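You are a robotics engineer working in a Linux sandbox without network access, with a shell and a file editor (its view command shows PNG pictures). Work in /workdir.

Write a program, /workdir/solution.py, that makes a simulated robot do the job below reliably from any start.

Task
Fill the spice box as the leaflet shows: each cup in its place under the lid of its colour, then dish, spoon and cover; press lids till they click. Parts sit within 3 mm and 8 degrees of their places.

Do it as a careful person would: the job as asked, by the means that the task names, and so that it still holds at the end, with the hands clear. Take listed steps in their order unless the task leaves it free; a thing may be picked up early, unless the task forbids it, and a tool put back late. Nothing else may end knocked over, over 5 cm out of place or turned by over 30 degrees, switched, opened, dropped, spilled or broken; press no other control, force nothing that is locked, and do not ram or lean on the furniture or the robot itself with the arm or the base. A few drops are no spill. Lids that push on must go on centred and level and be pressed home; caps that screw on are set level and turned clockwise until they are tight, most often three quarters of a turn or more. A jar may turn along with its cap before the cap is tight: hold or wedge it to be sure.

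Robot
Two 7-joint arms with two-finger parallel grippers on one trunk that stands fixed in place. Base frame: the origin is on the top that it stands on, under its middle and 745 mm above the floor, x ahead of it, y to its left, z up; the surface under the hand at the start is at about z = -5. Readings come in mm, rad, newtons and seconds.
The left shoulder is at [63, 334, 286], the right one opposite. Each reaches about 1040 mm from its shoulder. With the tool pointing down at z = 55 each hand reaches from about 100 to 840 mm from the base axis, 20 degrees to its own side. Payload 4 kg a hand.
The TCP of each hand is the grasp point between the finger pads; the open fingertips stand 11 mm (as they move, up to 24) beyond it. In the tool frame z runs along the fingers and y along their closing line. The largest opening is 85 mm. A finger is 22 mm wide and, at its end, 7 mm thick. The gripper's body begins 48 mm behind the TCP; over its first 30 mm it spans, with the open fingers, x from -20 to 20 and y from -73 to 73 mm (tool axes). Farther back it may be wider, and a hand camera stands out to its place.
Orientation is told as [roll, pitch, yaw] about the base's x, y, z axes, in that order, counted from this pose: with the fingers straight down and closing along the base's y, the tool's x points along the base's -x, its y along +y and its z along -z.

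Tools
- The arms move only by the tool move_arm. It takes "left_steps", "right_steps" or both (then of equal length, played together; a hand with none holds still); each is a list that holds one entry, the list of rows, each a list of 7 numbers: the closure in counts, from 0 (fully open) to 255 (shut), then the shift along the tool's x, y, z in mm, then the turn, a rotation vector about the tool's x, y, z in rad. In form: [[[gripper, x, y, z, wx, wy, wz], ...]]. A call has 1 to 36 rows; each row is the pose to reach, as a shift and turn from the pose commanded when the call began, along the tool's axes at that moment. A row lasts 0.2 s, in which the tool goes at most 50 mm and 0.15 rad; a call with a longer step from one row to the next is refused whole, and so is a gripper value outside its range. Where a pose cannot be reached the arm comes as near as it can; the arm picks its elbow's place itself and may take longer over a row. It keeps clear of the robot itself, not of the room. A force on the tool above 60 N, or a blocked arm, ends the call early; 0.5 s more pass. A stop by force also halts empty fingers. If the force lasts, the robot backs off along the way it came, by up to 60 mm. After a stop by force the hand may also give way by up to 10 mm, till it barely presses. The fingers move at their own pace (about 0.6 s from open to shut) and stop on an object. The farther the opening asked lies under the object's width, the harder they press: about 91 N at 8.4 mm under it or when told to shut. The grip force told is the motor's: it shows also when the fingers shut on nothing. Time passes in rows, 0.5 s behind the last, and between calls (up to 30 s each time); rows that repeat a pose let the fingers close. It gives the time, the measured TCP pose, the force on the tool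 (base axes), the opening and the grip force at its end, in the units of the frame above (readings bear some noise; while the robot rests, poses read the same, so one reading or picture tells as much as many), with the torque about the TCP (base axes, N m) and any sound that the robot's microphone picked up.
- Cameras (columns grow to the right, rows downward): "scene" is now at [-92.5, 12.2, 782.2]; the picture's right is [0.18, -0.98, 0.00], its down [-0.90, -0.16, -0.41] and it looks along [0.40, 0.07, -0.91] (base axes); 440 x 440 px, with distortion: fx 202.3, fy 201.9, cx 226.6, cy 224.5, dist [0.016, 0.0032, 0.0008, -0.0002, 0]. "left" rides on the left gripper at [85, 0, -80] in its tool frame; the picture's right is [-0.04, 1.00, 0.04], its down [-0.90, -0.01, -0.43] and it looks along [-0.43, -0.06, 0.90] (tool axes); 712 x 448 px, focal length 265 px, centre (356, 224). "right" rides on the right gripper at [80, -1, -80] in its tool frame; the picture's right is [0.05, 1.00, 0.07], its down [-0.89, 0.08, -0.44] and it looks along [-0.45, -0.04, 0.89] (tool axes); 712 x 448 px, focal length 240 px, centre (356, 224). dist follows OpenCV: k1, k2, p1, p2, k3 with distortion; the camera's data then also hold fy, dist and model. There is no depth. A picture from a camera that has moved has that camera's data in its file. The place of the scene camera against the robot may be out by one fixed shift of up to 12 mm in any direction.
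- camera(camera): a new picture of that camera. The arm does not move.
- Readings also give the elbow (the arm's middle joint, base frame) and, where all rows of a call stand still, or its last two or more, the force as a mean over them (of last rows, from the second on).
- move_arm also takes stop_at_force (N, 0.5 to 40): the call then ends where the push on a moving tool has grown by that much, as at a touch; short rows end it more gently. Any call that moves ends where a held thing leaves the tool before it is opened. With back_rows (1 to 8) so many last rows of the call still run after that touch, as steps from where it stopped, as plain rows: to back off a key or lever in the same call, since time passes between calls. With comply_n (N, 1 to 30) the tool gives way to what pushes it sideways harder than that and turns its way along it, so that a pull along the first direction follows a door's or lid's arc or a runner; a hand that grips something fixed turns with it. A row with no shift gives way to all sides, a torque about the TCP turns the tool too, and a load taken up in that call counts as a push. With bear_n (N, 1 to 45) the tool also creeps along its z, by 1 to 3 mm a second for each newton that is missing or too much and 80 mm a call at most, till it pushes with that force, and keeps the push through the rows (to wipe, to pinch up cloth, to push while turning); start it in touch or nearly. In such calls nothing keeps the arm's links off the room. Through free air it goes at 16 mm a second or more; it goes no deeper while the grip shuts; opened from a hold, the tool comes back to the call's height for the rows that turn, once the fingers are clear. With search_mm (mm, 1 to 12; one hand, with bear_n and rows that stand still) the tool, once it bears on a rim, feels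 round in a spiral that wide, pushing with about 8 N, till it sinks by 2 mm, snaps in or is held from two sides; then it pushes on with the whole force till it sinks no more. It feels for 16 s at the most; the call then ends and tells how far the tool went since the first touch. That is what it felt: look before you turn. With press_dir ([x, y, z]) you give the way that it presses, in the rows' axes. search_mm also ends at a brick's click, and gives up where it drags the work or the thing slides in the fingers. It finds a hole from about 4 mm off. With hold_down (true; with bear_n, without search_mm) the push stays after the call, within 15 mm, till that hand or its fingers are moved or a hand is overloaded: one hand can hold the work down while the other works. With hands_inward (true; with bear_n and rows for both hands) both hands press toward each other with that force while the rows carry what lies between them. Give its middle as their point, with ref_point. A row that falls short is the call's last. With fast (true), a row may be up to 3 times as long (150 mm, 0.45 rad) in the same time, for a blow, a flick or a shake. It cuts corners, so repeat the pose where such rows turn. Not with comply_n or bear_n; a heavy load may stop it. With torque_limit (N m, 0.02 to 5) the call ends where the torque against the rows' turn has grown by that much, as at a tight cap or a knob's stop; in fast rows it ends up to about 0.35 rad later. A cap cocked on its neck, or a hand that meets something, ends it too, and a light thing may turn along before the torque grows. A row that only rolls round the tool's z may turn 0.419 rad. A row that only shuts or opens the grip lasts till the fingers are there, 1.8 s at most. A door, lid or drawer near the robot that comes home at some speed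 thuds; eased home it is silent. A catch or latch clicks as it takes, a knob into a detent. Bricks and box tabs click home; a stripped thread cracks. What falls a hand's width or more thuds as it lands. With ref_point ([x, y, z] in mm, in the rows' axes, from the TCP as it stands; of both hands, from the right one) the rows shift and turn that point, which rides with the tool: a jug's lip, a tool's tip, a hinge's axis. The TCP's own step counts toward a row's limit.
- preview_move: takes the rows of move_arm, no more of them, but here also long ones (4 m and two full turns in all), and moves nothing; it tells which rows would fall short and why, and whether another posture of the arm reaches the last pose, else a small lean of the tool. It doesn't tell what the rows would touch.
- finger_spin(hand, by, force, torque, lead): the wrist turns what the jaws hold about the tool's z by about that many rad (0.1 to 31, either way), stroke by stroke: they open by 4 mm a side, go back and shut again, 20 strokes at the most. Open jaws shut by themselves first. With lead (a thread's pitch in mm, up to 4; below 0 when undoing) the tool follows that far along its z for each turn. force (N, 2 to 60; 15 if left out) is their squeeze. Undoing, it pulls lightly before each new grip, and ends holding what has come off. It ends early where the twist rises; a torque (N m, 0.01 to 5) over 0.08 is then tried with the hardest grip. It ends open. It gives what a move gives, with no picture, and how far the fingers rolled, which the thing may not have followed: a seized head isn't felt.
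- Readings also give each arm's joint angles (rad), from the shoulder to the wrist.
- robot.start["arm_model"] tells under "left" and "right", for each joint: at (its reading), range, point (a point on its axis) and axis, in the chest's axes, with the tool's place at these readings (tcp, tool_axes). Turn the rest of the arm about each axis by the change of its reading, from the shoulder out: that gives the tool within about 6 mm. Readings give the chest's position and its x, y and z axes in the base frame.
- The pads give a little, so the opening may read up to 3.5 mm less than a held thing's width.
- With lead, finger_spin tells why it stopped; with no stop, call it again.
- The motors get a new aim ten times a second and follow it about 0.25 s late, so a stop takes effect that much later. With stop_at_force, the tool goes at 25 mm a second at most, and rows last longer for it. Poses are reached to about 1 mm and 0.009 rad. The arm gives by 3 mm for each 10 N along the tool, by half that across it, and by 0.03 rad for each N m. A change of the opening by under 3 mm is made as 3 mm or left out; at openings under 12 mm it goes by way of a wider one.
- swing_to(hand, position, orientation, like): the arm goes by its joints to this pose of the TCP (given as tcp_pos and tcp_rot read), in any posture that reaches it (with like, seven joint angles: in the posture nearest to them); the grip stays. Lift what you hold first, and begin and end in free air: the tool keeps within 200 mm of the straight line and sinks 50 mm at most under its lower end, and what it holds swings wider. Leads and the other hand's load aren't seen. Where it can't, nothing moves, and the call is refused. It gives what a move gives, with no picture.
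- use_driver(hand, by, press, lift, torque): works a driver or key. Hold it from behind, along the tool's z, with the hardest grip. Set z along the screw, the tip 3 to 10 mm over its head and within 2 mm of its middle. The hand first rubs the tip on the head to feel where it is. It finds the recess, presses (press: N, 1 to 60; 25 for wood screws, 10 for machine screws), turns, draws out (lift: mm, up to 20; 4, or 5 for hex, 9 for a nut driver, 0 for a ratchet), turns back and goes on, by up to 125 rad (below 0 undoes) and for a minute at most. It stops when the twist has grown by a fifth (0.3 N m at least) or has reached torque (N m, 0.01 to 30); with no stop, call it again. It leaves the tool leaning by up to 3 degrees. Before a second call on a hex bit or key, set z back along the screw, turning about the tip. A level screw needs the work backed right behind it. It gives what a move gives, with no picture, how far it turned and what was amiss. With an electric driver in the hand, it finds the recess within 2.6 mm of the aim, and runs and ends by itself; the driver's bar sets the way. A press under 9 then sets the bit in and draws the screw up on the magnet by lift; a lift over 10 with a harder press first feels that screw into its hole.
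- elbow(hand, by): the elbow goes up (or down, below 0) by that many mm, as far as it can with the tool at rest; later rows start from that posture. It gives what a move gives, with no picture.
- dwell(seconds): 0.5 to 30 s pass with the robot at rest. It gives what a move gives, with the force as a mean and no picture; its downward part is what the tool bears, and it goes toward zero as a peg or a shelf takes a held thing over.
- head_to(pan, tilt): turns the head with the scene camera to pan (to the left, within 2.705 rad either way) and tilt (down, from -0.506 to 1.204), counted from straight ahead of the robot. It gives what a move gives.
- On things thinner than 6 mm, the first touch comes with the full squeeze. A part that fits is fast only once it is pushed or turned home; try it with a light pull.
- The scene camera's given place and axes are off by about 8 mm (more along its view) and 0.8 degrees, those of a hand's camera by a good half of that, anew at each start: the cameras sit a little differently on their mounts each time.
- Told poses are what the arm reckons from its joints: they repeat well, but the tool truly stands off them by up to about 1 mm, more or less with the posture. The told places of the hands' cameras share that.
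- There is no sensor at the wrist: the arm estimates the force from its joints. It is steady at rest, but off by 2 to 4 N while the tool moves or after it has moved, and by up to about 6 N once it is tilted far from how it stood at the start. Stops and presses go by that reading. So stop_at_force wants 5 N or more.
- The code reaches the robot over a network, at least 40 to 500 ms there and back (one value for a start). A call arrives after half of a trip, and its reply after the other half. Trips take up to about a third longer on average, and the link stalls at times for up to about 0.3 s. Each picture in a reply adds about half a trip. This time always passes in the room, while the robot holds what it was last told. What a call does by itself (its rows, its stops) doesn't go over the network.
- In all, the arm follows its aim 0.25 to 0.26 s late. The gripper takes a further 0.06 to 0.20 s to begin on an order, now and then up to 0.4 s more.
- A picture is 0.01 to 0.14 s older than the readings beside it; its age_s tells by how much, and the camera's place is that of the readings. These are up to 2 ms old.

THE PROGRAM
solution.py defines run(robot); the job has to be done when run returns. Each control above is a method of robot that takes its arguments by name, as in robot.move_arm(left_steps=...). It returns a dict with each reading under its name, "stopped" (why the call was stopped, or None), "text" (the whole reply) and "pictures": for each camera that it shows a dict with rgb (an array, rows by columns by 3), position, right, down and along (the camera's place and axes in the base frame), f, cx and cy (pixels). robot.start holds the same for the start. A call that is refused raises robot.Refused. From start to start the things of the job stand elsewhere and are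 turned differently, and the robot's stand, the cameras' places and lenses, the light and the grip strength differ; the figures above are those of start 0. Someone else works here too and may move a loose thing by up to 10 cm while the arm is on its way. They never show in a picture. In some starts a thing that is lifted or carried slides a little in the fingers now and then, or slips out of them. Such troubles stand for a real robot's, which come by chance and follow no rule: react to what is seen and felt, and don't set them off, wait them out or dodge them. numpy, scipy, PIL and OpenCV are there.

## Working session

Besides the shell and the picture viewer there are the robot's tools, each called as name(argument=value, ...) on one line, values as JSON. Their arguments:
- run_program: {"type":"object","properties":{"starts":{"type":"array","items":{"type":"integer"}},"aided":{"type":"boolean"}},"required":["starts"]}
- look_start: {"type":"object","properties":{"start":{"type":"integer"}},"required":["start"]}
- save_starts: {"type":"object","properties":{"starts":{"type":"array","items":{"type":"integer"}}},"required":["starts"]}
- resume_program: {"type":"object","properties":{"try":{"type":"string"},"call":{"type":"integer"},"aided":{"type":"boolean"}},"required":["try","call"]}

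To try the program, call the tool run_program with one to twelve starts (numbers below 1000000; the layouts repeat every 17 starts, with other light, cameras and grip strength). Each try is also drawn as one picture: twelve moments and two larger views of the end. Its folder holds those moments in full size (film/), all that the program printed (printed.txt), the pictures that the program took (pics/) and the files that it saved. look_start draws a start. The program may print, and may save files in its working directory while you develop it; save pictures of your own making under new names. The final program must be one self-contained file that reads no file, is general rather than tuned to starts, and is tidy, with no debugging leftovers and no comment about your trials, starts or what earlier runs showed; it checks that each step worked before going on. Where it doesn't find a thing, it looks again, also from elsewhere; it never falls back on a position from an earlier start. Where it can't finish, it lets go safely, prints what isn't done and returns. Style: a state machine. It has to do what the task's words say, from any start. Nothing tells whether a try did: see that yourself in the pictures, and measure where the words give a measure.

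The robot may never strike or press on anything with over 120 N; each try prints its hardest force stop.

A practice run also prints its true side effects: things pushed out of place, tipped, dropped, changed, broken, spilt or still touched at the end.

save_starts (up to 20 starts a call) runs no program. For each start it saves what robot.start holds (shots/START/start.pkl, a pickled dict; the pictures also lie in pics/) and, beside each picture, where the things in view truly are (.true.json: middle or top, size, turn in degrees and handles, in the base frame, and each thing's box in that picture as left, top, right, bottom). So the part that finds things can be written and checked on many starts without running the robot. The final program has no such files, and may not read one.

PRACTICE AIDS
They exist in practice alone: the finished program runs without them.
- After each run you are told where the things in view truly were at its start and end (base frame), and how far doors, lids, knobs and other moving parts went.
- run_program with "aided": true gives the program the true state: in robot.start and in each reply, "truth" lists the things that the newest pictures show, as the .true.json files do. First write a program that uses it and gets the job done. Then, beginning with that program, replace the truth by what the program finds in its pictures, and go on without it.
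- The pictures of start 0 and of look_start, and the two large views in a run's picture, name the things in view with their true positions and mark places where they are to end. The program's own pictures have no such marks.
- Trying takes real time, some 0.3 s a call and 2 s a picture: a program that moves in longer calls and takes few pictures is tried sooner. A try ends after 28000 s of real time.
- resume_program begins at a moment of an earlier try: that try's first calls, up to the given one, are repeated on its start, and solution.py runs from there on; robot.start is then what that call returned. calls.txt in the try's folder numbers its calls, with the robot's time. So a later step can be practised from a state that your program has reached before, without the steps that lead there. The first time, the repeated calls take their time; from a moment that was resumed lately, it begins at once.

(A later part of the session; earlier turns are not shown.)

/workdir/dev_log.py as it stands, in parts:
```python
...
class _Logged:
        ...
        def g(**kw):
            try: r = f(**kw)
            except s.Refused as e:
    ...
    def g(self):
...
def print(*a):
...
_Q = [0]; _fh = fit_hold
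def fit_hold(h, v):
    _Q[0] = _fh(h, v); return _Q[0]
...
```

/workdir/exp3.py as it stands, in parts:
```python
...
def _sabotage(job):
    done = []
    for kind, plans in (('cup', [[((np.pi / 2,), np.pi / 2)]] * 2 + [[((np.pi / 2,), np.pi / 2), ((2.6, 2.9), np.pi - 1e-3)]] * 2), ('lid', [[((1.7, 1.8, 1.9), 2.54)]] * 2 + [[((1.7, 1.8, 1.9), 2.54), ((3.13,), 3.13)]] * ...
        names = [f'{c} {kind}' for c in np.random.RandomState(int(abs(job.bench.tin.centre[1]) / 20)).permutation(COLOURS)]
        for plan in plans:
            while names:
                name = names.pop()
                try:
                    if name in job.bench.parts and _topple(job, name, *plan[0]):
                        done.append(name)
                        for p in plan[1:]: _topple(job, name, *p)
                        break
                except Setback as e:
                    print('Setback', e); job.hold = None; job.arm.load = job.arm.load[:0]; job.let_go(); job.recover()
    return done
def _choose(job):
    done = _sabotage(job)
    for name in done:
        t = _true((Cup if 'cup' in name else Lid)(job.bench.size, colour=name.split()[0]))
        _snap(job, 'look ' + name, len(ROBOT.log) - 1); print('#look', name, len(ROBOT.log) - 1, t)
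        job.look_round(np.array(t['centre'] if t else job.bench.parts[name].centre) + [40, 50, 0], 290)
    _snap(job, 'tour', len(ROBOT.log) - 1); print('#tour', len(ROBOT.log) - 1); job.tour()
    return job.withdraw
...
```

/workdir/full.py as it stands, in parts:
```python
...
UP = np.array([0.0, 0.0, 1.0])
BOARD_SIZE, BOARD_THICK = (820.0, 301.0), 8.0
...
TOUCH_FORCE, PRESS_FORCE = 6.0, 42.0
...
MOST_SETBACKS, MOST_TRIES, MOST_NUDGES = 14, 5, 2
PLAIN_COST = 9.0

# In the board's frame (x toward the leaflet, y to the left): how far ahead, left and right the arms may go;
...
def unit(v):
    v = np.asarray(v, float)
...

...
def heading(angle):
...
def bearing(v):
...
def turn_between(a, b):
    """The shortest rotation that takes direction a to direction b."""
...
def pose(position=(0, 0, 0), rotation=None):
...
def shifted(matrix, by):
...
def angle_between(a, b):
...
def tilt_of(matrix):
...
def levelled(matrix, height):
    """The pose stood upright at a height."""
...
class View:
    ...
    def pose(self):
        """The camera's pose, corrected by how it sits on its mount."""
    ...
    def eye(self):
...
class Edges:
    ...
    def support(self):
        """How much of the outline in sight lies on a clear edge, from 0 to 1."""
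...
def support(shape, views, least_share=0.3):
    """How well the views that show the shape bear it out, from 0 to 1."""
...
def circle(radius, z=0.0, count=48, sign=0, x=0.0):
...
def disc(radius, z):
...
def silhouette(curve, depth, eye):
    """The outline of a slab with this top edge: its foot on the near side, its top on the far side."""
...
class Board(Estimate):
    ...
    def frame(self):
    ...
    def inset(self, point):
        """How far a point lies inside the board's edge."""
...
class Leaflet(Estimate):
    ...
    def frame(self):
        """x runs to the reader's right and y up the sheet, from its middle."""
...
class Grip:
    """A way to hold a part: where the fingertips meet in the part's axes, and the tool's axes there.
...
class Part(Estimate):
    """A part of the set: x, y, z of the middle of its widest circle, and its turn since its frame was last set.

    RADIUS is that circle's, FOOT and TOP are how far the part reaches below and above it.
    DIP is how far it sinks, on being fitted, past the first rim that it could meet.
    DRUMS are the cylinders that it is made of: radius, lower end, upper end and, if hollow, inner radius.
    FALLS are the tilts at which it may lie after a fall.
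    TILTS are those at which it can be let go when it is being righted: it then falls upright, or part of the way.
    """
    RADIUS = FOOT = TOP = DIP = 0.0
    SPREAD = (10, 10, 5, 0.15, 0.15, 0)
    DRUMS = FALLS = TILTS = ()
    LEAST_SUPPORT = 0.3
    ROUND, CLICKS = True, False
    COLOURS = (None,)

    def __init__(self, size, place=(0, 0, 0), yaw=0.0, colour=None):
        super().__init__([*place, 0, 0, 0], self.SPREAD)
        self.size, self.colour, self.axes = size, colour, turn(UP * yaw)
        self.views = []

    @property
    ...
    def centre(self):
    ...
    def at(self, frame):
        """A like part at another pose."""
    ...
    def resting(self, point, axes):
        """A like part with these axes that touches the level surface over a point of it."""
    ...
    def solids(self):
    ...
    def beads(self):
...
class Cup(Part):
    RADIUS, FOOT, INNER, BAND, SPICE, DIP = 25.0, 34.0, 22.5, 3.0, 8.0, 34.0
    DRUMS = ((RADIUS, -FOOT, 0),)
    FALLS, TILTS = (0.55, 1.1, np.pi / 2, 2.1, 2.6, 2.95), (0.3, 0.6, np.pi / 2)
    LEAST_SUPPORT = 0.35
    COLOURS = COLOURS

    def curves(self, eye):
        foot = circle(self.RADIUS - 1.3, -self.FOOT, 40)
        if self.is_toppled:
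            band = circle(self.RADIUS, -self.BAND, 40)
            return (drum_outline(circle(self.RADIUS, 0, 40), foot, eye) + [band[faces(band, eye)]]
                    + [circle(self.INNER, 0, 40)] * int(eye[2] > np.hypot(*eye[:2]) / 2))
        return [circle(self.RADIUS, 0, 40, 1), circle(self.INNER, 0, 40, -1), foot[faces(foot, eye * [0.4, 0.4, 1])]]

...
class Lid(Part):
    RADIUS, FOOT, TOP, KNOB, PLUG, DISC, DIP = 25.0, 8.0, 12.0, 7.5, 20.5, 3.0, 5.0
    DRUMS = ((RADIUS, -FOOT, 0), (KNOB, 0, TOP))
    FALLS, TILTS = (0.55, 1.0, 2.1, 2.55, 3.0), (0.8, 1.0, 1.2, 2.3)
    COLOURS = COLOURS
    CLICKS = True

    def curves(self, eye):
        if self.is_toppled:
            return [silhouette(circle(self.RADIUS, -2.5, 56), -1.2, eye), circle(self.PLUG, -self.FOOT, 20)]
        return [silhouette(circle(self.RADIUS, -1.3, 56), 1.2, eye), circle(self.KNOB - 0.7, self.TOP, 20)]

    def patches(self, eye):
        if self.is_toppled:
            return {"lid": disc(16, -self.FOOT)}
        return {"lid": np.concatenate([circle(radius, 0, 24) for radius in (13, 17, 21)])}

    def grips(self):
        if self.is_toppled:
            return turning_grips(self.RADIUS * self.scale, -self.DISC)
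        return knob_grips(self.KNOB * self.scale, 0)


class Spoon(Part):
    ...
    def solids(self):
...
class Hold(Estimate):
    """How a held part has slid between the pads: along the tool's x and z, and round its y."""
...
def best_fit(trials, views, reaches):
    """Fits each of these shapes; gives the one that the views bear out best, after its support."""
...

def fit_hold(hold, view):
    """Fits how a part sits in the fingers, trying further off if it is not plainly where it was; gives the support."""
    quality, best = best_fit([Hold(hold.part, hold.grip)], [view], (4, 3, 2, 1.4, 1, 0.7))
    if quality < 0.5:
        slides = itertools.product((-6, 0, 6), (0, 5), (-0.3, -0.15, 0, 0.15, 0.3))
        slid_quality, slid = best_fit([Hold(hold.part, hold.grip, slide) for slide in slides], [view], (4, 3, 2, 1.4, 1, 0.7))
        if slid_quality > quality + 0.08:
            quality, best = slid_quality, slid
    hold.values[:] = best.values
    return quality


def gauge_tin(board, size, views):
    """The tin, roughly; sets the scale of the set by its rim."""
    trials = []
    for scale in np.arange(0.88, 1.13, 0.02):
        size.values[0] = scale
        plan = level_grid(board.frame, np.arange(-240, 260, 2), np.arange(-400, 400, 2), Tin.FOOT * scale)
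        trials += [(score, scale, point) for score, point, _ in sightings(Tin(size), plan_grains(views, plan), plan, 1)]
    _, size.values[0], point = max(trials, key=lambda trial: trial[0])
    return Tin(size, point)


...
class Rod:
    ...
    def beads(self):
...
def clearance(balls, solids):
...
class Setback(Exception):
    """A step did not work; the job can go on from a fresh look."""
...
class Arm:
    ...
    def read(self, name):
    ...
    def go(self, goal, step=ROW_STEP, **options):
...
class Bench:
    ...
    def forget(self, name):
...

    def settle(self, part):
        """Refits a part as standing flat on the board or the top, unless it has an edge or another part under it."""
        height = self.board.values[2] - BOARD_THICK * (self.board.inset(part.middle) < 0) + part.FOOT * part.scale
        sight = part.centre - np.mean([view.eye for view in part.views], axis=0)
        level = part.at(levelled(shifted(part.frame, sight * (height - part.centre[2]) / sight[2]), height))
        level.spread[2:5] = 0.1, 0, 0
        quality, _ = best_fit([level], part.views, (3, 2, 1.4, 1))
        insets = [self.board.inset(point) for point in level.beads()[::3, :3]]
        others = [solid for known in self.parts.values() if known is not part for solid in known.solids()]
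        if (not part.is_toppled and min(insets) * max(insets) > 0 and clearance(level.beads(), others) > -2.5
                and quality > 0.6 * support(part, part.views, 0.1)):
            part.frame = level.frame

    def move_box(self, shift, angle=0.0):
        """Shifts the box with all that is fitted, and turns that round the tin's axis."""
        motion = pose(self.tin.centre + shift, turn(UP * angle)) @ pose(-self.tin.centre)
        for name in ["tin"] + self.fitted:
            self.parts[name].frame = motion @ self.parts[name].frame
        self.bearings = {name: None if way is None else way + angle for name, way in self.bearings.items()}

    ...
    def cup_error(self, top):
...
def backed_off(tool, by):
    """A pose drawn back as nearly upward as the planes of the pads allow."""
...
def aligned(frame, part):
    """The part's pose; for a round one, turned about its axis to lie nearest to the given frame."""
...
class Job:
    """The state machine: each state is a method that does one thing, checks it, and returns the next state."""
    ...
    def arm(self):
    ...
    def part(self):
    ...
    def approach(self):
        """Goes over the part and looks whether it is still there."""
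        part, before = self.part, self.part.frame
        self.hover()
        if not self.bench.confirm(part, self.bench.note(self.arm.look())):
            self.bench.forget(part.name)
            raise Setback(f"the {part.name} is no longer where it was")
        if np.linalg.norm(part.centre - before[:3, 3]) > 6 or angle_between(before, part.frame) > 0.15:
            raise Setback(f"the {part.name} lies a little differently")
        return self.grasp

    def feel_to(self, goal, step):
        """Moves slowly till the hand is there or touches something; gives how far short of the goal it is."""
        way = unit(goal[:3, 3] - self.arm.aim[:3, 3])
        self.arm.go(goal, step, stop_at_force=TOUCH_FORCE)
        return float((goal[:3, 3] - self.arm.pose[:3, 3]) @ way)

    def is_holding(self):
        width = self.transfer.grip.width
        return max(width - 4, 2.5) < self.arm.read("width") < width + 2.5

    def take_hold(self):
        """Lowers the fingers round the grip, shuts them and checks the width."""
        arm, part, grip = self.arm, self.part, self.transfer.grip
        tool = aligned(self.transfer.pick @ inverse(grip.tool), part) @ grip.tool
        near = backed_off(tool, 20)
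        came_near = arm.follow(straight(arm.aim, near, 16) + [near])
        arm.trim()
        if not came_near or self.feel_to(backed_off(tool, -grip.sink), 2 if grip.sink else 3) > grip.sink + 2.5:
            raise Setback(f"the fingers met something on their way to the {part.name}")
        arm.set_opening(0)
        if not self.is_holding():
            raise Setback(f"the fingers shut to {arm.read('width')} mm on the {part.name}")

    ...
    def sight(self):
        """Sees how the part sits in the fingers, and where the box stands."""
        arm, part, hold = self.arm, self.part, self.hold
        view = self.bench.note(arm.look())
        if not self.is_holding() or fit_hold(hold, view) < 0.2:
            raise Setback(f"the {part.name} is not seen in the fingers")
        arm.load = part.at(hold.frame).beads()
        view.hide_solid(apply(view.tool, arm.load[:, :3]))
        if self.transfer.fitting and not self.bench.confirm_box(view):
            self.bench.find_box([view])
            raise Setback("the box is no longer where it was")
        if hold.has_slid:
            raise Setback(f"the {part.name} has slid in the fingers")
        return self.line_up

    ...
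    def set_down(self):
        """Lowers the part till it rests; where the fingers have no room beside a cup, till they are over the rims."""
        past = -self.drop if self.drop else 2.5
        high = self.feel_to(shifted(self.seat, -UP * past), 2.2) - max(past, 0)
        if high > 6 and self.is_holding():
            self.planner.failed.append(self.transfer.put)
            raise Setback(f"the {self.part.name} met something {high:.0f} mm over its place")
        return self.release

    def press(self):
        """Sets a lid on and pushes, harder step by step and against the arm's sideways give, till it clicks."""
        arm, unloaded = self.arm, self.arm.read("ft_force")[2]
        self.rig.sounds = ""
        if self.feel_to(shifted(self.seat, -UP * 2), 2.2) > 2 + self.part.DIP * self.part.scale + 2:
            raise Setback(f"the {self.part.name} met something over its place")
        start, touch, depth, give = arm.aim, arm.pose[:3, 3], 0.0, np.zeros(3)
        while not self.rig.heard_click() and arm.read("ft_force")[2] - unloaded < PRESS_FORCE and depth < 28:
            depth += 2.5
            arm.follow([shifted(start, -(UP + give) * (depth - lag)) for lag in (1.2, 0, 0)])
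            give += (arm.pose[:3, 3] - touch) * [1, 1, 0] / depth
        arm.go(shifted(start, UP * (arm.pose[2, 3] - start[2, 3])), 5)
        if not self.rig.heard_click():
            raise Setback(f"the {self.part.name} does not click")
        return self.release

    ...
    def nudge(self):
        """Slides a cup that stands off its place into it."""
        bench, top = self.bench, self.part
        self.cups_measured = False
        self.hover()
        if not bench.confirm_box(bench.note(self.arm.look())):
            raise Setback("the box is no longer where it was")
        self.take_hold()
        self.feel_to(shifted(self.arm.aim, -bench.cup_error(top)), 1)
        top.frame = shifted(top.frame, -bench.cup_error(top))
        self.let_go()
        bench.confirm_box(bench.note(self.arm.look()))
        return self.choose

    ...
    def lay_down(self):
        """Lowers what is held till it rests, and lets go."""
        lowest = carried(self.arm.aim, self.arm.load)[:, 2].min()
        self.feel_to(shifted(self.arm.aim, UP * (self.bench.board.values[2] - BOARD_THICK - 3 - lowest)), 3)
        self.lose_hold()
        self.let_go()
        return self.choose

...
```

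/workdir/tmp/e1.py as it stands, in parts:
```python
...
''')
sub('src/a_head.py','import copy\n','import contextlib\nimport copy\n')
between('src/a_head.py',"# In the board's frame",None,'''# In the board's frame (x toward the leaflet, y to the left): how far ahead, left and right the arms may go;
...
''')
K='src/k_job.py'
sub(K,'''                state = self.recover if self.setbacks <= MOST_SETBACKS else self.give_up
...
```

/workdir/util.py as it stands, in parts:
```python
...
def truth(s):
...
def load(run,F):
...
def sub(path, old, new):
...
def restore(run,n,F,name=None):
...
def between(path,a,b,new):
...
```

```bash
cd /workdir && cat > t23.py <<'EOF'
from util import *
import full as F,sys,glob,os
from full import *
R=[]
for d in sorted(glob.glob('runs/02[12]_start*'))[int(sys.argv[1])::2]:
    run=os.path.basename(d); SN=[s for s in pickle.load(open(f'{d}/snap.pkl','rb')) if s['name']=='sight']
    job,b,view,L=restore(run,SN[0]['n'],F,'sight'); last=-99
    for S in SN:
        t=S['transfer']; g=Grip.__new__(Grip); g.__dict__=t[4]; p=getattr(F,t[0])(b.size,colour=t[1]).at(t[2]); v=view(S['n']+1); T=v.truth.get(p.name)
        if not T or S['n']-last<9: continue
        last=S['n']; h=Hold(p,g); q=fit_hold(h,v)
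        h0=Hold(p,g); h0.spread[2]=0.004; q0,_=best_fit([h0],[v],(4,3,2,1.4,1,0.7))
        R.append((run,S['n'],p.name,T['tilt'],np.degrees(tilt_of(v.tool@h.frame)),np.degrees(h.values[2]),q,q0,np.degrees(tilt_of(t[2])),*h.values[:2]))
pickle.dump(R,open(f'tmp/h{sys.argv[1]}.pkl','wb'))
EOF
python t23.py 0 & python t23.py 1; wait; python - <<'EOF'
import pickle,numpy as np
R=pickle.load(open('tmp/h0.pkl','rb'))+pickle.load(open('tmp/h1.pkl','rb'))
for k in ('cup','lid','dish','spoon','cover'):
    A=np.array([r[3:] for r in R if r[2].endswith(k) and r[3]<=1]); print(k,len(A),'pitch',np.percentile(A[:,2],[0,5,50,95,100]).round(1),'dq',np.percentile(A[:,3]-A[:,4],[0,50,95,100]).round(2))
for r in R:
    if r[3]>=3 or abs(r[5])>3.4: print(r[0][4:],*r[1:4],*np.round(r[5:],2))
EOF
```

```text
cup 143 pitch [-2.3 -1.3 -0.3  0.6  1.5] dq [-0.01  0.    0.03  0.05]
lid 112 pitch [-5.8 -2.9 -0.9  0.7  2.9] dq [-0.02  0.01  0.05  0.11]
dish 8 pitch [-0.3 -0.3  0.1  0.5  0.6] dq [-0.    0.    0.01  0.01]
spoon 5 pitch [-1.7 -1.6 -0.8  2.4  2.6] dq [-0.01  0.02  0.05  0.05]
cover 3 pitch [-1.2 -1.2 -0.9 -0.7 -0.6] dq [0.02 0.03 0.04 0.04]
start0 89 red cup 13 12.42 0.69 0.4 21.2 3.65 5.66
start0 177 black cup 3 -3.78 0.73 0.58 0.74 -0.15 -1.03
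start4 175 orange cup 7 5.05 0.69 0.44 0.0 0.67 -1.8
start4 219 yellow lid 1 -3.63 0.6 0.62 13.33 0.43 0.74
start7 222 green lid 0 -5.85 0.44 0.4 0.0 -0.03 -0.5
start10 251 white lid 0 -5.32 0.59 0.52 0.0 1.04 0.11
start12 183 yellow lid 0 -3.89 0.57 0.52 0.0 -0.09 -0.06
start14 389 spoon 3 -0.71 0.75 0.73 3.08 -0.02 -0.66
```

```bash
cd /workdir && python - <<'EOF'
from util import *
between('src/e_find.py','def fit_hold','def gauge_tin','''def fit_hold(hold, view):
    """Fits how a part sits in the fingers, as tipped or far off only if that fits clearly better; gives the support."""
    reaches, untipped = (4, 3, 2, 1.4, 1, 0.7), Hold(hold.part, hold.grip)
    untipped.spread[2] = 0
    quality, best = best_fit([untipped], [view], reaches)
    slides = itertools.product((-6, 0, 6), (0, 5), (-0.3, -0.15, 0, 0.15, 0.3)) if quality < 0.5 else [(0, 0, 0)]
    slid_quality, slid = best_fit([Hold(hold.part, hold.grip, slide) for slide in slides], [view], reaches)
    if slid_quality > quality + 0.08:
        quality, best = slid_quality, slid
    hold.values[:] = best.values
    return quality


''')
between('src/h_bench.py','    def settle(self','    def move_box','''    def settle(self, part):
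        """Refits a part as standing flat on the board or the top, unless an edge or another part may tip it."""
        on_board = self.board.inset(part.beads()[:, :3].mean(axis=0)) > 12
        height = self.board.values[2] - BOARD_THICK * (not on_board) + part.FOOT * part.scale
        sight = part.centre - np.mean([view.eye for view in part.views], axis=0)
        level = part.at(levelled(shifted(part.frame, sight * (height - part.centre[2]) / sight[2]), height))
        level.spread[2:5] = 0.1, 0, 0
        quality, _ = best_fit([level], part.views, (3, 2, 1.4, 1))
        off_board = all(self.board.inset(point) < 0 for point in level.beads()[::3, :3])
        others = [solid for known in self.parts.values() if known is not part for solid in known.solids()]
        if (not part.is_toppled and (on_board or off_board) and clearance(level.beads(), others) > -2.5
                and quality > 0.6 * support(part, part.views, 0.1)):
            part.frame = level.frame

''')
K='src/k_job.py'
between(K,'    def feel_to(self','    def is_holding','''    def feel_to(self, goal, step, leeway):
        """Moves slowly till the hand is there or touches something; tells whether it came within leeway of the goal.

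        The force reading wavers, so an early touch is felt for a second time.
        """
        way = unit(goal[:3, 3] - self.arm.aim[:3, 3])
        for _ in range(2):
            self.arm.go(goal, step, stop_at_force=TOUCH_FORCE)
            if (goal[:3, 3] - self.arm.pose[:3, 3]) @ way <= leeway:
                return True
        return False

''')
sub(K,'''        if not came_near or self.feel_to(backed_off(tool, -grip.sink), 2 if grip.sink else 3) > grip.sink + 2.5:''','''        if not (came_near and self.feel_to(backed_off(tool, -grip.sink), 2.5, 1.5 * grip.sink + 2.5)):''')
between(K,'''        past = -self.drop if self.drop else 2.5''','''        return self.release

    def press''','''        past = -self.drop if self.drop else 2.5
        if not self.feel_to(shifted(self.seat, -UP * past), 2.2, max(past, 0) + 6) and self.is_holding():
            self.planner.failed.append(self.transfer.put)
            raise Setback(f"the {self.part.name} met something over its place")
''')
sub(K,'''        if self.feel_to(shifted(self.seat, -UP * 2), 2.2) > 2 + self.part.DIP * self.part.scale + 2:''','''        if not self.feel_to(shifted(self.seat, -UP * 2), 2.2, self.part.DIP * self.part.scale + 4):''')
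sub(K,"self.feel_to(shifted(self.arm.aim, -bench.cup_error(top)), 1)","self.feel_to(shifted(self.arm.aim, -bench.cup_error(top)), 1, np.inf)")
sub(K,'''        self.feel_to(shifted(self.arm.aim, UP * (self.bench.board.values[2] - BOARD_THICK - 3 - lowest)), 3)''','''        self.feel_to(shifted(self.arm.aim, UP * (self.bench.board.values[2] - BOARD_THICK - 3 - lowest)), 3, 14)''')
s=open('exp3.py').read(); i=s.index('def _choose')
s=s[:i].replace("[[((np.pi / 2,), np.pi / 2)]] * 2","[[((np.pi / 2,), np.pi / 2)]] * 2").replace("np.pi - 1e-3)]] * 2","np.pi - 1e-3)]]").replace("3.13)]] * 2","3.13)]]")+'''_ch = Job.choose
def choose(job):
    if not hasattr(job, '_done'):
        job._done = []; job._done = _sabotage(job); job.planner.failed.clear(); job.setbacks = 0
        for name in job._done:
            if name in job.bench.parts: job.bench.forget(name)
        print('#sabotaged', job._done, len(ROBOT.log))
    if len(job.bench.fitted) >= 14: return job.withdraw
    return _ch(job)
Job.choose = choose
'''
open('exp4.py','w').write(s)
EOF
grep -n "feel_to" src/k_job.py | cut -c1-60; sh build.sh; cat full.py dev_log.py exp4.py > solution.py
```

```text
202:    def feel_to(self, goal, step, leeway):
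225:        if not (came_near and self.feel_to(backed_off(to
292:        if not self.feel_to(shifted(self.seat, -UP * pas
301:        if not self.feel_to(shifted(self.seat, -UP * 2),
366:        self.feel_to(shifted(self.arm.aim, -bench.cup_er
407:        self.feel_to(shifted(self.arm.aim, UP * (self.be
```

run_program(starts=[7,10,12], aided=true)

```text
start 7: the program ran to its end; ended at 1018 s after 484 calls; force stops 0; side effects: none; picture: runs/023_start7/film.png
truly, at the start (base frame, mm): spice tin middle [376.0, -73.0, 41.0], turned 80.0 degrees; yellow turmeric cup middle [356.0, 320.0, 22.0], turned -32.0 degrees; red chilli cup middle [296.0, 234.0, 22.0], turned 98.0 degrees; green coriander cup middle [145.0, 40.0, 14.0], turned -4.0 degrees; white ginger cup middle [229.0, 11.0, 22.0], turned 11.0 degrees; blue mustard cup middle [218.0, 279.0, 22.0], turned -149.0 degrees; orange cumin cup middle [137.0, 173.0, 14.0], turned -81.0 degrees; black pepper cup middle [513.0, 357.0, 14.0], turned -108.0 degrees; inner dish middle [366.0, 121.0, 12.0], turned 50.0 degrees; brass spice spoon middle [239.0, -79.0, 9.0], turned 89.0 degrees; yellow cup lid middle [339.0, -498.0, 12.0], turned -104.0 degrees; red cup lid middle [566.0, -388.0, 7.0], turned 118.0 degrees; green cup lid middle [229.0, -421.0, 14.0], turned -28.0 degrees; white cup lid middle [236.0, -223.0, 14.0], turned -81.0 degrees; blue cup lid middle [376.0, -436.0, 14.0], turned 108.0 degrees; orange cup lid middle [105.0, -220.0, 7.0], turned 152.0 degrees
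truly, at the end (base frame, mm): spice tin middle [376.0, -73.0, 41.0], turned 80.0 degrees; yellow turmeric cup middle [375.0, -74.0, 26.0], turned -124.0 degrees; red chilli cup middle [323.0, 275.0, 22.0], turned 75.0 degrees; green coriander cup middle [83.0, 6.0, 23.0], turned 60.0 degrees; white ginger cup middle [229.0, 11.0, 22.0], turned 11.0 degrees; blue mustard cup middle [218.0, 279.0, 22.0], turned -149.0 degrees; orange cumin cup middle [137.0, 173.0, 14.0], turned -81.0 degrees; black pepper cup middle [513.0, 357.0, 14.0], turned -108.0 degrees; inner dish middle [366.0, 121.0, 12.0], turned 50.0 degrees; brass spice spoon middle [239.0, -79.0, 9.0], turned 89.0 degrees; yellow cup lid middle [236.0, -479.0, 15.0], turned 54.0 degrees; red cup lid middle [502.0, -521.0, 9.0], turned -160.0 degrees; green cup lid middle [316.0, -397.0, 16.0], turned -105.0 degrees; white cup lid middle [166.0, -146.0, 9.0], turned -165.0 degrees; blue cup lid middle [116.0, -209.0, 9.0], turned -139.0 degrees; orange cup lid middle [201.0, -176.0, 15.0], turned 85.0 degrees
Not fitted: red cup, green cup, white cup, blue cu

start 10: the program ran to its end; ended at 569 s after 298 calls; force stops 0; side effects: none; picture: runs/023_start10/film.png
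truly, at the start (base frame, mm): spice tin middle [388.0, -10.0, 40.0], turned -99.0 degrees; yellow turmeric cup middle [190.0, 353.0, 21.0], turned -154.0 degrees; red chilli cup middle [257.0, 143.0, 21.0], turned -157.0 degrees; green coriander cup middle [61.0, 86.0, 13.0], turned -3.0 degrees; white ginger cup middle [369.0, 408.0, 13.0], turned 37.0 degrees; blue mustard cup middle [219.0, 55.0, 21.0], turned -168.0 degrees; orange cumin cup middle [364.0, 312.0, 21.0], turned -47.0 degrees; black pepper cup middle [467.0, 353.0, 21.0], turned 35.0 degrees; inner dish middle [397.0, 173.0, 12.0], turned -2.0 degrees; brass spice spoon middle [261.0, -41.0, 8.0], turned -77.0 degrees; yellow cup lid middle [335.0, -387.0, 13.0], turned 32.0 degrees; red cup lid middle [603.0, -362.0, 5.0], turned -55.0 degrees; green cup lid middle [237.0, -120.0, 13.0], turned 51.0 degrees; white cup lid middle [106.0, -217.0, 5.0], turned 31.0 degrees; blue cup lid middle [424.0, -432.0, 12.0], turned -135.0 degrees; orange cup lid middle [272.0, -187.0, 13.0], turned -154.0 degrees
truly, at the end (base frame, mm): spice tin middle [388.0, -10.0, 40.0], turned -99.0 degrees; yellow turmeric cup middle [93.0, 179.0, 13.0], turned 139.0 degrees; red chilli cup middle [257.0, 143.0, 21.0], turned -157.0 degrees; green coriander cup middle [61.0, 86.0, 13.0], turned -3.0 degrees; white ginger cup middle [369.0, 408.0, 13.0], turned 37.0 degrees; blue mustard cup middle [93.0, 37.0, 21.0], turned -105.0 degrees; orange cumin cup middle [275.0, 307.0, 29.0], turned -120.0 degrees; black pepper cup middle [467.0, 353.0, 21.0], turned 35.0 degrees; inner dish middle [397.0, 173.0, 12.0], turned -2.0 degrees; brass spice spoon middle [261.0, -41.0, 8.0], turned -77.0 degrees; yellow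 cup lid middle [335.0, -378.0, 15.0], turned -2.0 degrees; red cup lid middle [603.0, -362.0, 5.0], turned -55.0 degrees; green cup lid middle [237.0, -120.0, 13.0], turned 51.0 degrees; white cup lid middle [106.0, -217.0, 5.0], turned 31.0 degrees; blue cup lid middle [433.0, -396.0, 15.0], turned 120.0 degrees; orange cup lid middle [145.0, -131.0, 5.0], turned 145.0 degrees
Not fitted: yellow cup, red cup, green cup, white

start 12: the program ran to its end; ended at 1256 s after 536 calls; force stops 0; side effects: none; picture: runs/023_start12/film.png
truly, at the start (base frame, mm): spice tin middle [371.0, -69.0, 33.0], turned -101.0 degrees; yellow turmeric cup middle [243.0, 62.0, 15.0], turned -112.0 degrees; red chilli cup middle [521.0, 323.0, 15.0], turned -102.0 degrees; green coriander cup middle [240.0, 313.0, 15.0], turned 120.0 degrees; white ginger cup middle [346.0, 390.0, 8.0], turned 48.0 degrees; blue mustard cup middle [254.0, 202.0, 15.0], turned 102.0 degrees; orange cumin cup middle [160.0, 201.0, 8.0], turned 4.0 degrees; black pepper cup middle [426.0, 352.0, 15.0], turned -11.0 degrees; inner dish middle [403.0, 155.0, 7.0], turned -63.0 degrees; brass spice spoon middle [248.0, -17.0, 4.0], turned 95.0 degrees; yellow cup lid middle [234.0, -191.0, 8.0], turned 90.0 degrees; red cup lid middle [593.0, -371.0, 1.0], turned -54.0 degrees; green cup lid middle [246.0, -125.0, 8.0], turned -39.0 degrees; white cup lid middle [283.0, -351.0, 8.0], turned -134.0 degrees; blue cup lid middle [314.0, -470.0, 7.0], turned -127.0 degrees; orange cup lid middle [198.0, -399.0, 8.0], turned -39.0 degrees
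truly, at the end (base frame, mm): spice tin middle [371.0, -69.0, 33.0], turned -101.0 degrees; yellow turmeric cup middle [163.0, 68.0, 15.0], turned -75.0 degrees; red chilli cup middle [480.0, 437.0, 8.0], turned 25.0 degrees; green coriander cup middle [327.0, 286.0, 23.0], turned 106.0 degrees; white ginger cup middle [346.0, 390.0, 8.0], turned 48.0 degrees; blue mustard cup middle [254.0, 202.0, 15.0], turned 102.0 degrees; orange cumin cup middle [160.0, 201.0, 8.0], turned 4.0 degrees; black pepper cup middle [426.0, 352.0, 15.0], turned -11.0 degrees; inner dish middle [403.0, 155.0, 7.0], turned -63.0 degrees; brass spice spoon middle [248.0, -17.0, 4.0], turned 95.0 degrees; yellow cup lid middle [227.0, -100.0, 10.0], turned -61.0 degrees; red cup lid middle [448.0, -363.0, 10.0], turned 43.0 degrees; green cup lid middle [140.0, -96.0, 3.0], turned 135.0 degrees; white cup lid middle [227.0, -171.0, 8.0], turned 124.0 degrees; blue cup lid middle [232.0, -323.0, 10.0], turned 110.0 degrees; orange cup lid middle [116.0, -260.0, 2.0], turned -78.0 degrees
Not fitted: yellow cup, red cup, green cup, white
```

```bash
cd /workdir && for s in 7 10 12; do echo "== $s"; sed -n '/sabotaged/,$p' runs/023_start$s/out.txt | grep -vE "s (recover|choose|search.*) *$" | cut -c1-125 | head -26; done
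```

```text
== 7
#sabotaged ['green cup', 'yellow cup', 'red cup', 'green lid', 'yellow lid', 'red lid', 'white lid', 'orange lid', 'black lid
#321 712s choose yellow cup right risk 0.0 w 53.2 drop 0 cost 9.3 RELAY
#321 726s approach err[ 1.1 -0.9  2.2] tilt 91/90 sup 0.49
Setback in approach: the yellow cup lies a little differently
#327 731s choose yellow cup right risk 0.0 w 53.2 drop 0 cost 9.3 RELAY
#327 735s approach err[ 1.  -0.9  2. ] tilt 91/90 sup 0.48
Setback in approach: the yellow cup lies a little differently
#333 739s choose yellow cup right risk 0.0 w 53.2 drop 0 cost 9.3 RELAY
#333 743s approach err[ 0.8 -1.2  2.8] tilt 91/90 sup 0.49
Setback in approach: the yellow cup lies a little differently
#339 747s choose yellow cup right risk 0.0 w 53.2 drop 0 cost 9.3 RELAY
#339 751s approach err[ 0.9 -1.3  2.6] tilt 91/90 sup 0.45
Setback in approach: the yellow cup lies a little differently
#345 755s choose yellow cup right risk 0.0 w 53.2 drop 0 cost 9.3 RELAY
#345 760s approach err[ 0.9 -1.3  2.8] tilt 91/90 sup 0.50
#348 767s grasp width 53.3 f 81.4
#354 773s sight hold [-2.2  3.4  0. ] q 0.29 held err[ 0.6 -0.4 -0.7] tilt 17/16 tin err[-0.1 -0.6  0.3] tilt 0/0
Setback in sight: the yellow cup has slid in the fingers
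#357 776s rethink 
#359 778s sight hold [-0.2  0.6  0. ] q 0.31 held err[ 0.3  0.8 -1.2] tilt 17/16 tin err[-0.1 -0.6  0.3] tilt 0/0
#361 787s set_down dz [-0.3  0.  -1.7] F [0.6, 2.6, -0.3] 
#375 818s choose yellow cup left risk 0.0 w 53.7 drop 0 cost 1.7 
#375 823s approach err[-0.2 -0.7 -0. ] tilt 0/0 sup 0.76
#378 831s grasp width 53.3 f 80.7
#384 837s sight hold [0.  0.1 0. ] q 0.71 held err[-0.3 -0.4  0.6] tilt 0/1 tin err[-0.6 -0.2  0.2] tilt 0/0
#386 846s set_down dz [-0.2 -0.6  1. ] F [-0.1, 1.2, 1.6] 
== 10
#sabotaged ['blue cup', 'orange cup', 'yellow cup', 'blue lid', 'orange lid', 'yellow lid'] 174
#206 442s choose yellow cup right risk 0.0 w 52.2 drop 0 cost 22.1 RELAY
#206 452s approach err[-1.7 -0.4 -0.9] tilt 179/180 sup 0.57
Setback in approach: the yellow cup lies a little differently
#212 456s choose yellow cup right risk 0.0 w 52.2 drop 0 cost 36.7 RELAY
#212 460s approach err[-1.5 -0.6 -1. ] tilt 179/180 sup 0.55
Setback in approach: the yellow cup lies a little differently
#218 464s choose yellow cup right risk 0.0 w 52.2 drop 0 cost 36.7 RELAY
#218 467s approach err[-1.8 -0.7 -1.1] tilt 179/180 sup 0.57
Setback in approach: the yellow cup lies a little differently
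#224 472s choose yellow cup right risk 0.0 w 52.2 drop 0 cost 36.7 RELAY
#224 475s approach err[-1.6 -0.7 -0.9] tilt 179/180 sup 0.54
Setback in approach: the yellow cup lies a little differently
#230 479s choose yellow cup right risk 0.0 w 52.2 drop 0 cost 36.7 RELAY
#230 482s approach err[-1.5 -0.7 -0.8] tilt 179/180 sup 0.56
Setback in approach: the yellow cup lies a little differently
#236 486s choose yellow cup right risk 0.0 w 52.2 drop 0 cost 36.7 RELAY
#236 490s approach err[-1.7 -0.8 -1. ] tilt 179/180 sup 0.54
Setback in approach: the yellow cup lies a little differently
#242 494s choose yellow cup right risk 0.0 w 52.2 drop 0 cost 36.7 RELAY
#242 497s approach err[-1.7 -0.8 -1.1] tilt 179/180 sup 0.58
Setback in approach: the yellow cup lies a little differently
#248 502s choose yellow cup right risk 0.0 w 52.2 drop 0 cost 36.5 RELAY
#248 505s approach err[-1.6 -0.7 -0.9] tilt 179/180 sup 0.57
Setback in approach: the yellow cup lies a little differently
#254 509s choose yellow cup right risk 0.0 w 52.2 drop 0 cost 36.7 RELAY
== 12
#sabotaged ['green cup', 'yellow cup', 'red cup', 'green lid', 'yellow lid', 'red lid', 'white lid', 'orange lid', 'black lid
#354 818s choose yellow cup right risk 0.0 w 47.9 drop 0 cost 7.0 RELAY
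#354 835s approach err[-1.2 -0.2  1.6] tilt 92/90 sup 0.48
Setback in approach: the yellow cup lies a little differently
#361 839s choose yellow cup right risk 0.0 w 47.9 drop 0 cost 7.0 RELAY
#361 847s approach err[-1.3 -0.3  1.5] tilt 92/90 sup 0.48
Setback in approach: the yellow cup lies a little differently
#367 852s choose yellow cup right risk 0.0 w 47.9 drop 0 cost 7.0 RELAY
#367 860s approach err[ 6.8 -2.6 -9.5] tilt 78/90 sup 0.41
Setback in approach: the yellow cup lies a little differently
#373 864s choose yellow cup right risk 0.0 w 47.9 drop 0 cost 7.3 RELAY
#373 872s approach err[ 4.6 -2.2 -7. ] tilt 74/90 sup 0.41
Setback in approach: the yellow cup lies a little differently
#379 876s choose yellow cup right risk 0.0 w 47.9 drop 0 cost 7.3 RELAY
#379 885s approach err[  6.8  -2.2 -10.3] tilt 69/90 sup 0.37
Setback in approach: the yellow cup lies a little differently
#385 889s choose yellow cup right risk 0.0 w 47.9 drop 0 cost 7.2 RELAY
#385 898s approach err[ 4.3 -0.6 -5.3] tilt 79/90 sup 0.43
Setback in approach: the yellow cup lies a little differently
#391 902s choose yellow cup right risk 0.0 w 47.9 drop 0 cost 7.0 RELAY
#391 910s approach err[ 8.1 -2.5 -9.1] tilt 78/90 sup 0.36
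Setback in approach: the yellow cup lies a little differently
#397 914s choose yellow cup right risk 0.0 w 47.9 drop 0 cost 7.4 RELAY
#397 923s approach err[ 5.1 -0.9 -6.9] tilt 75/90 sup 0.44
Setback in approach: the yellow cup lies a little differently
#403 927s choose yellow cup right risk 0.0 w 47.9 drop 0 cost 7.0 RELAY
```

```bash
cd /workdir && sed -n '/^#386/,$p' runs/023_start7/out.txt | grep -vE "s (recover|choose|search.*) *$" | cut -c1-125 | head -9; grep -h toppled runs/023*/out.txt | sed "s/'size.*'tilt'//; s/, 'foot.*//; s/{'name.*centre'//" | cut -c9-70 | tr '\n' ';'; python - <<'EOF'
from util import *
D='src/d_shapes.py'; K='src/k_job.py'
sub(D,'''    FALLS are the tilts at which it may lie after a fall.
''','''    RESTS are the tilts at which it rests on a level surface, FALLS those at which it is looked for after a fall.
''')
sub(D,'''    DRUMS = FALLS = TILTS = ()
''','''    DRUMS = FALLS = TILTS = ()
    RESTS = (0.0,)
''')
sub(D,'''    FALLS, TILTS = (0.55, 1.1,''','''    RESTS = (0.0, np.pi / 2, np.pi)
    FALLS, TILTS = (0.55, 1.1,''')
sub(D,'''    FALLS, TILTS = (0.55, 1.0,''','''    RESTS = (0.0, 2.55, np.pi)
    FALLS, TILTS = (0.55, 1.0,''')
sub(D,'''        if self.is_toppled:
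            band =''','''        if self.is_toppled or eye[2] < 0.3 * np.hypot(*eye[:2]):
            band =''')
sub(D,'''        if self.is_toppled:
            return [silhouette(circle(self.RADIUS, -2.5''','''        if eye[2] < 0:
            return [silhouette(circle(self.RADIUS, -2.5''')
sub(D,'''        if self.is_toppled:
            return {"lid": disc(16''','''        if eye[2] < 0:
            return {"lid": disc(16''')
between('src/h_bench.py','    def settle(self','    def move_box','''    def settle(self, part):
        """Refits a part as resting on the board or the top, unless an edge or another part may tip it."""
        tilt, axes = min(part.RESTS, key=lambda rest: abs(rest - tilt_of(part.frame))), part.frame[:3, :3]
        axes = turn_between(axes[:, 2], heading(bearing(axes[:, 2])) * np.sin(tilt) + UP * np.cos(tilt)) @ axes
        surface = self.board.values[2] - BOARD_THICK * (self.board.inset(part.beads()[:, :3].mean(axis=0)) < 12)
        rise = part.resting(UP * surface, axes).centre[2] - part.centre[2]
        sight = part.centre - np.mean([view.eye for view in part.views], axis=0)
        rested = part.at(pose(part.centre + sight * rise / sight[2], axes))
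        rested.spread[2:5] = 0.1, 0, 0
        quality, _ = best_fit([rested], part.views, (4, 3, 2, 1.4, 1))
        if (clearance(rested.beads(), self.solids([part.name], bounded=False)) > -3
                and quality > 0.6 * support(part, part.views, 0.1)):
            part.frame = rested.frame

''')
sub(K,"angle_between(before, part.frame) > 0.15:","angle_between(before, aligned(before, part)) > 0.15:")
sub(K,'''        if not self.is_holding() or fit_hold(hold, view) < 0.2:
''','''        if not self.is_holding() or (fit_hold(hold, view) < LEAST_HOLD_SUPPORT and self.transfer.fitting):
''')
sub('src/e_find.py','''    hold.values[:] = best.values
''','''    if quality >= LEAST_HOLD_SUPPORT:
        hold.values[:] = best.values
''')
sub('src/a_head.py','PLAIN_COST = 9.0\n','LEAST_HOLD_SUPPORT = 0.2\nPLAIN_COST = 9.0\n')
EOF
sh build.sh; cat full.py dev_log.py exp4.py > solution.py; grep -h sabotaged runs/023*/out.txt | rev | cut -c1-12 | rev; sed -n 170,176p runs/023_start10/calls.txt | cut -c1-100; wc -l runs/023_start10/calls.txt
```

```text
#386 846s set_down dz [-0.2 -0.6  1. ] F [-0.1, 1.2, 1.6] 
#389 849s inspect err[ 0.2  0.5 -0.7] tilt 0/0 sup 0.00 off [-0.3 -0.5  0. ]
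#390 849s choose red cup left risk 0.0 w 53.2 drop 0 cost 20.3 RELAY
#390 860s approach err[ 0.2 -0.1 -0.1] tilt 179/180 sup 0.52
Setback in approach: the red cup lies a little differently
#397 865s choose red cup left risk 0.0 w 53.2 drop 0 cost 20.2 RELAY
#397 871s approach err[ 0.2 -0.1 -1. ] tilt 177/180 sup 0.54
Setback in approach: the red cup lies a little differently
#403 875s choose red cup left risk 0.0 w 53.2 drop 0 cost 20.3 RELAY
 blue cup 59 : [93.0, 37.0, 21.0], : 90; orange cup 74 : [275.0, 307.0, 29.0], : 90; yellow cup 92 : [229.0, 256.0, 29.0], : 90; yellow cup 109 : [93.0, 179.0, 13.0], : 180; blue lid 127 : [433.0, -396.0, 15.0], : 145; orange lid 143 : [145.0, -131.0, 5.0], : 180; yellow lid 158 : [299.0, -317.0, 13.0], : 180; yellow lid 174 : [335.0, -378.0, 15.0], : 145; green cup 73 : [327.0, 286.0, 23.0], : 89; yellow cup 93 : [306.0, 48.0, 23.0], : 90; red cup 111 : [488.0, 274.0, 23.0], : 90; red cup 126 : [480.0, 437.0, 8.0], : 180; green lid 143 : [140.0, -96.0, 3.0], : 146; yellow lid 159 : [227.0, -100.0, 10.0], : 146; red lid 175 : [427.0, -374.0, 10.0], : 146; white lid 203 : [242.0, -187.0, 10.0], : 146; orange lid 235 : [276.0, -394.0, 8.0], : 180; black lid 274 None [ 254.3 -383.3   13.3]; blue lid 306 : [321.0, -420.0, 8.0], : 180; green cup 64 : [83.0, 6.0, 23.0], : 90; yellow cup 79 : [426.0, 265.0, 30.0], : 90; red cup 94 : [276.0, 197.0, 30.0], : 90; red cup 109 : [323.0, 275.0, 22.0], : 180; green lid 126 : [316.0, -397.0, 16.0], : 145; yellow lid 142 : [236.0, -479.0, 15.0], : 127; red lid 158 : [483.0, -525.0, 9.0], : 146; white lid 185 : [154.0, -149.0, 9.0], : 146; orange lid 215 : [201.0, -176.0, 15.0], : 126; black lid 244 None [ 252.3 -340.4   18.1]; blue lid 275 : [443.0, -390.0, 14.0], : 180; blue lid 290 : [116.0, -209.0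, 9.0], : 145;170 363.9 s move_arm
171 365.2 s move_arm
172 367.3 s move_arm
173 367.5 s camera
174 367.9 s preview_move
175 370.8 s move_arm
176 371.1 s preview_move
298 runs/023_start10/calls.txtbash: rev: command not found
bash: rev: command not found
```

run_program(starts=[7,10,12], aided=true)

```text
start 7: the program ran to its end; ended at 2459 s after 1088 calls; force stops 0; side effects: none; picture: runs/024_start7/film.png
truly, at the start (base frame, mm): spice tin middle [376.0, -73.0, 41.0], turned 80.0 degrees; yellow turmeric cup middle [356.0, 320.0, 22.0], turned -32.0 degrees; red chilli cup middle [296.0, 234.0, 22.0], turned 98.0 degrees; green coriander cup middle [145.0, 40.0, 14.0], turned -4.0 degrees; white ginger cup middle [229.0, 11.0, 22.0], turned 11.0 degrees; blue mustard cup middle [218.0, 279.0, 22.0], turned -149.0 degrees; orange cumin cup middle [137.0, 173.0, 14.0], turned -81.0 degrees; black pepper cup middle [513.0, 357.0, 14.0], turned -108.0 degrees; inner dish middle [366.0, 121.0, 12.0], turned 50.0 degrees; brass spice spoon middle [239.0, -79.0, 9.0], turned 89.0 degrees; yellow cup lid middle [339.0, -498.0, 12.0], turned -104.0 degrees; red cup lid middle [566.0, -388.0, 7.0], turned 118.0 degrees; green cup lid middle [229.0, -421.0, 14.0], turned -28.0 degrees; white cup lid middle [236.0, -223.0, 14.0], turned -81.0 degrees; blue cup lid middle [376.0, -436.0, 14.0], turned 108.0 degrees; orange cup lid middle [105.0, -220.0, 7.0], turned 152.0 degrees
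truly, at the end (base frame, mm): spice tin middle [376.0, -73.0, 41.0], turned 80.0 degrees; yellow turmeric cup middle [376.0, -74.0, 26.0], turned -106.0 degrees; white ginger cup middle [396.0, -20.0, 26.0], turned -30.0 degrees; blue mustard cup middle [339.0, -29.0, 26.0], turned 92.0 degrees; orange cumin cup middle [320.0, -84.0, 26.0], turned -99.0 degrees; black pepper cup middle [358.0, -126.0, 26.0], turned -54.0 degrees; inner dish middle [366.0, 121.0, 12.0], turned 50.0 degrees; brass spice spoon middle [239.0, -79.0, 9.0], turned 89.0 degrees; yellow cup lid middle [376.0, -74.0, 50.0], turned -20.0 degrees; red cup lid middle [413.0, -114.0, 50.0], turned 137.0 degrees; green cup lid middle [431.0, -64.0, 50.0], turned 29.0 degrees; white cup lid middle [396.0, -20.0, 50.0], turned -45.0 degrees; blue cup lid middle [439.0, -368.0, 16.0], turned -154.0 degrees; orange cup lid middle [201.0, -184.0, 15.0], turned 20.0 degrees; black cup lid middle [121.0, -250.0, 9.0], turned 175.0 degrees; spice tin cover middle [368.0, -276.0, 19.0], turned 40.0 degrees
Not fitted: blue lid, orange lid, black lid, dish,

start 10: the program ran to its end; ended at 1942 s after 854 calls; force stops 0; side effects: none; picture: runs/024_start10/film.png
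truly, at the start (base frame, mm): spice tin middle [388.0, -10.0, 40.0], turned -99.0 degrees; yellow turmeric cup middle [190.0, 353.0, 21.0], turned -154.0 degrees; red chilli cup middle [257.0, 143.0, 21.0], turned -157.0 degrees; green coriander cup middle [61.0, 86.0, 13.0], turned -3.0 degrees; white ginger cup middle [369.0, 408.0, 13.0], turned 37.0 degrees; blue mustard cup middle [219.0, 55.0, 21.0], turned -168.0 degrees; orange cumin cup middle [364.0, 312.0, 21.0], turned -47.0 degrees; black pepper cup middle [467.0, 353.0, 21.0], turned 35.0 degrees; inner dish middle [397.0, 173.0, 12.0], turned -2.0 degrees; brass spice spoon middle [261.0, -41.0, 8.0], turned -77.0 degrees; yellow cup lid middle [335.0, -387.0, 13.0], turned 32.0 degrees; red cup lid middle [603.0, -362.0, 5.0], turned -55.0 degrees; green cup lid middle [237.0, -120.0, 13.0], turned 51.0 degrees; white cup lid middle [106.0, -217.0, 5.0], turned 31.0 degrees; blue cup lid middle [424.0, -432.0, 12.0], turned -135.0 degrees; orange cup lid middle [272.0, -187.0, 13.0], turned -154.0 degrees
truly, at the end (base frame, mm): 
Not fitted: orange cup, black cup, yellow lid, red

start 12: the program ran to its end; ended at 2968 s after 1296 calls; force stops 0; side effects: none; picture: runs/024_start12/film.png
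truly, at the start (base frame, mm): spice tin middle [371.0, -69.0, 33.0], turned -101.0 degrees; yellow turmeric cup middle [243.0, 62.0, 15.0], turned -112.0 degrees; red chilli cup middle [521.0, 323.0, 15.0], turned -102.0 degrees; green coriander cup middle [240.0, 313.0, 15.0], turned 120.0 degrees; white ginger cup middle [346.0, 390.0, 8.0], turned 48.0 degrees; blue mustard cup middle [254.0, 202.0, 15.0], turned 102.0 degrees; orange cumin cup middle [160.0, 201.0, 8.0], turned 4.0 degrees; black pepper cup middle [426.0, 352.0, 15.0], turned -11.0 degrees; inner dish middle [403.0, 155.0, 7.0], turned -63.0 degrees; brass spice spoon middle [248.0, -17.0, 4.0], turned 95.0 degrees; yellow cup lid middle [234.0, -191.0, 8.0], turned 90.0 degrees; red cup lid middle [593.0, -371.0, 1.0], turned -54.0 degrees; green cup lid middle [246.0, -125.0, 8.0], turned -39.0 degrees; white cup lid middle [283.0, -351.0, 8.0], turned -134.0 degrees; blue cup lid middle [314.0, -470.0, 7.0], turned -127.0 degrees; orange cup lid middle [198.0, -399.0, 8.0], turned -39.0 degrees
truly, at the end (base frame, mm): spice tin middle [372.0, -70.0, 33.0], turned -102.0 degrees; yellow turmeric cup middle [372.0, -70.0, 19.0], turned -54.0 degrees; white ginger cup middle [395.0, -24.0, 19.0], turned -110.0 degrees; blue mustard cup middle [344.0, -28.0, 19.0], turned -15.0 degrees; black pepper cup middle [349.0, -116.0, 19.0], turned 99.0 degrees; inner dish middle [403.0, 155.0, 7.0], turned -63.0 degrees; brass spice spoon middle [247.0, -18.0, 4.0], turned 94.0 degrees; yellow cup lid middle [372.0, -70.0, 40.0], turned 118.0 degrees; red cup lid middle [399.0, -111.0, 40.0], turned 72.0 degrees; green cup lid middle [423.0, -68.0, 40.0], turned -168.0 degrees; white cup lid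 middle [395.0, -24.0, 40.0], turned 24.0 degrees; blue cup lid middle [344.0, -28.0, 40.0], turned -50.0 degrees; orange cup lid middle [320.0, -73.0, 40.0], turned 176.0 degrees; black cup lid middle [234.0, -300.0, 8.0], turned 60.0 degrees; spice tin cover middle [373.0, -265.0, 13.0], turned -10.0 degrees; red tray middle [239.0, -747.0, 1.0], turned -134.0 degrees
Not fitted: black lid, dish, spoon, cover.
```

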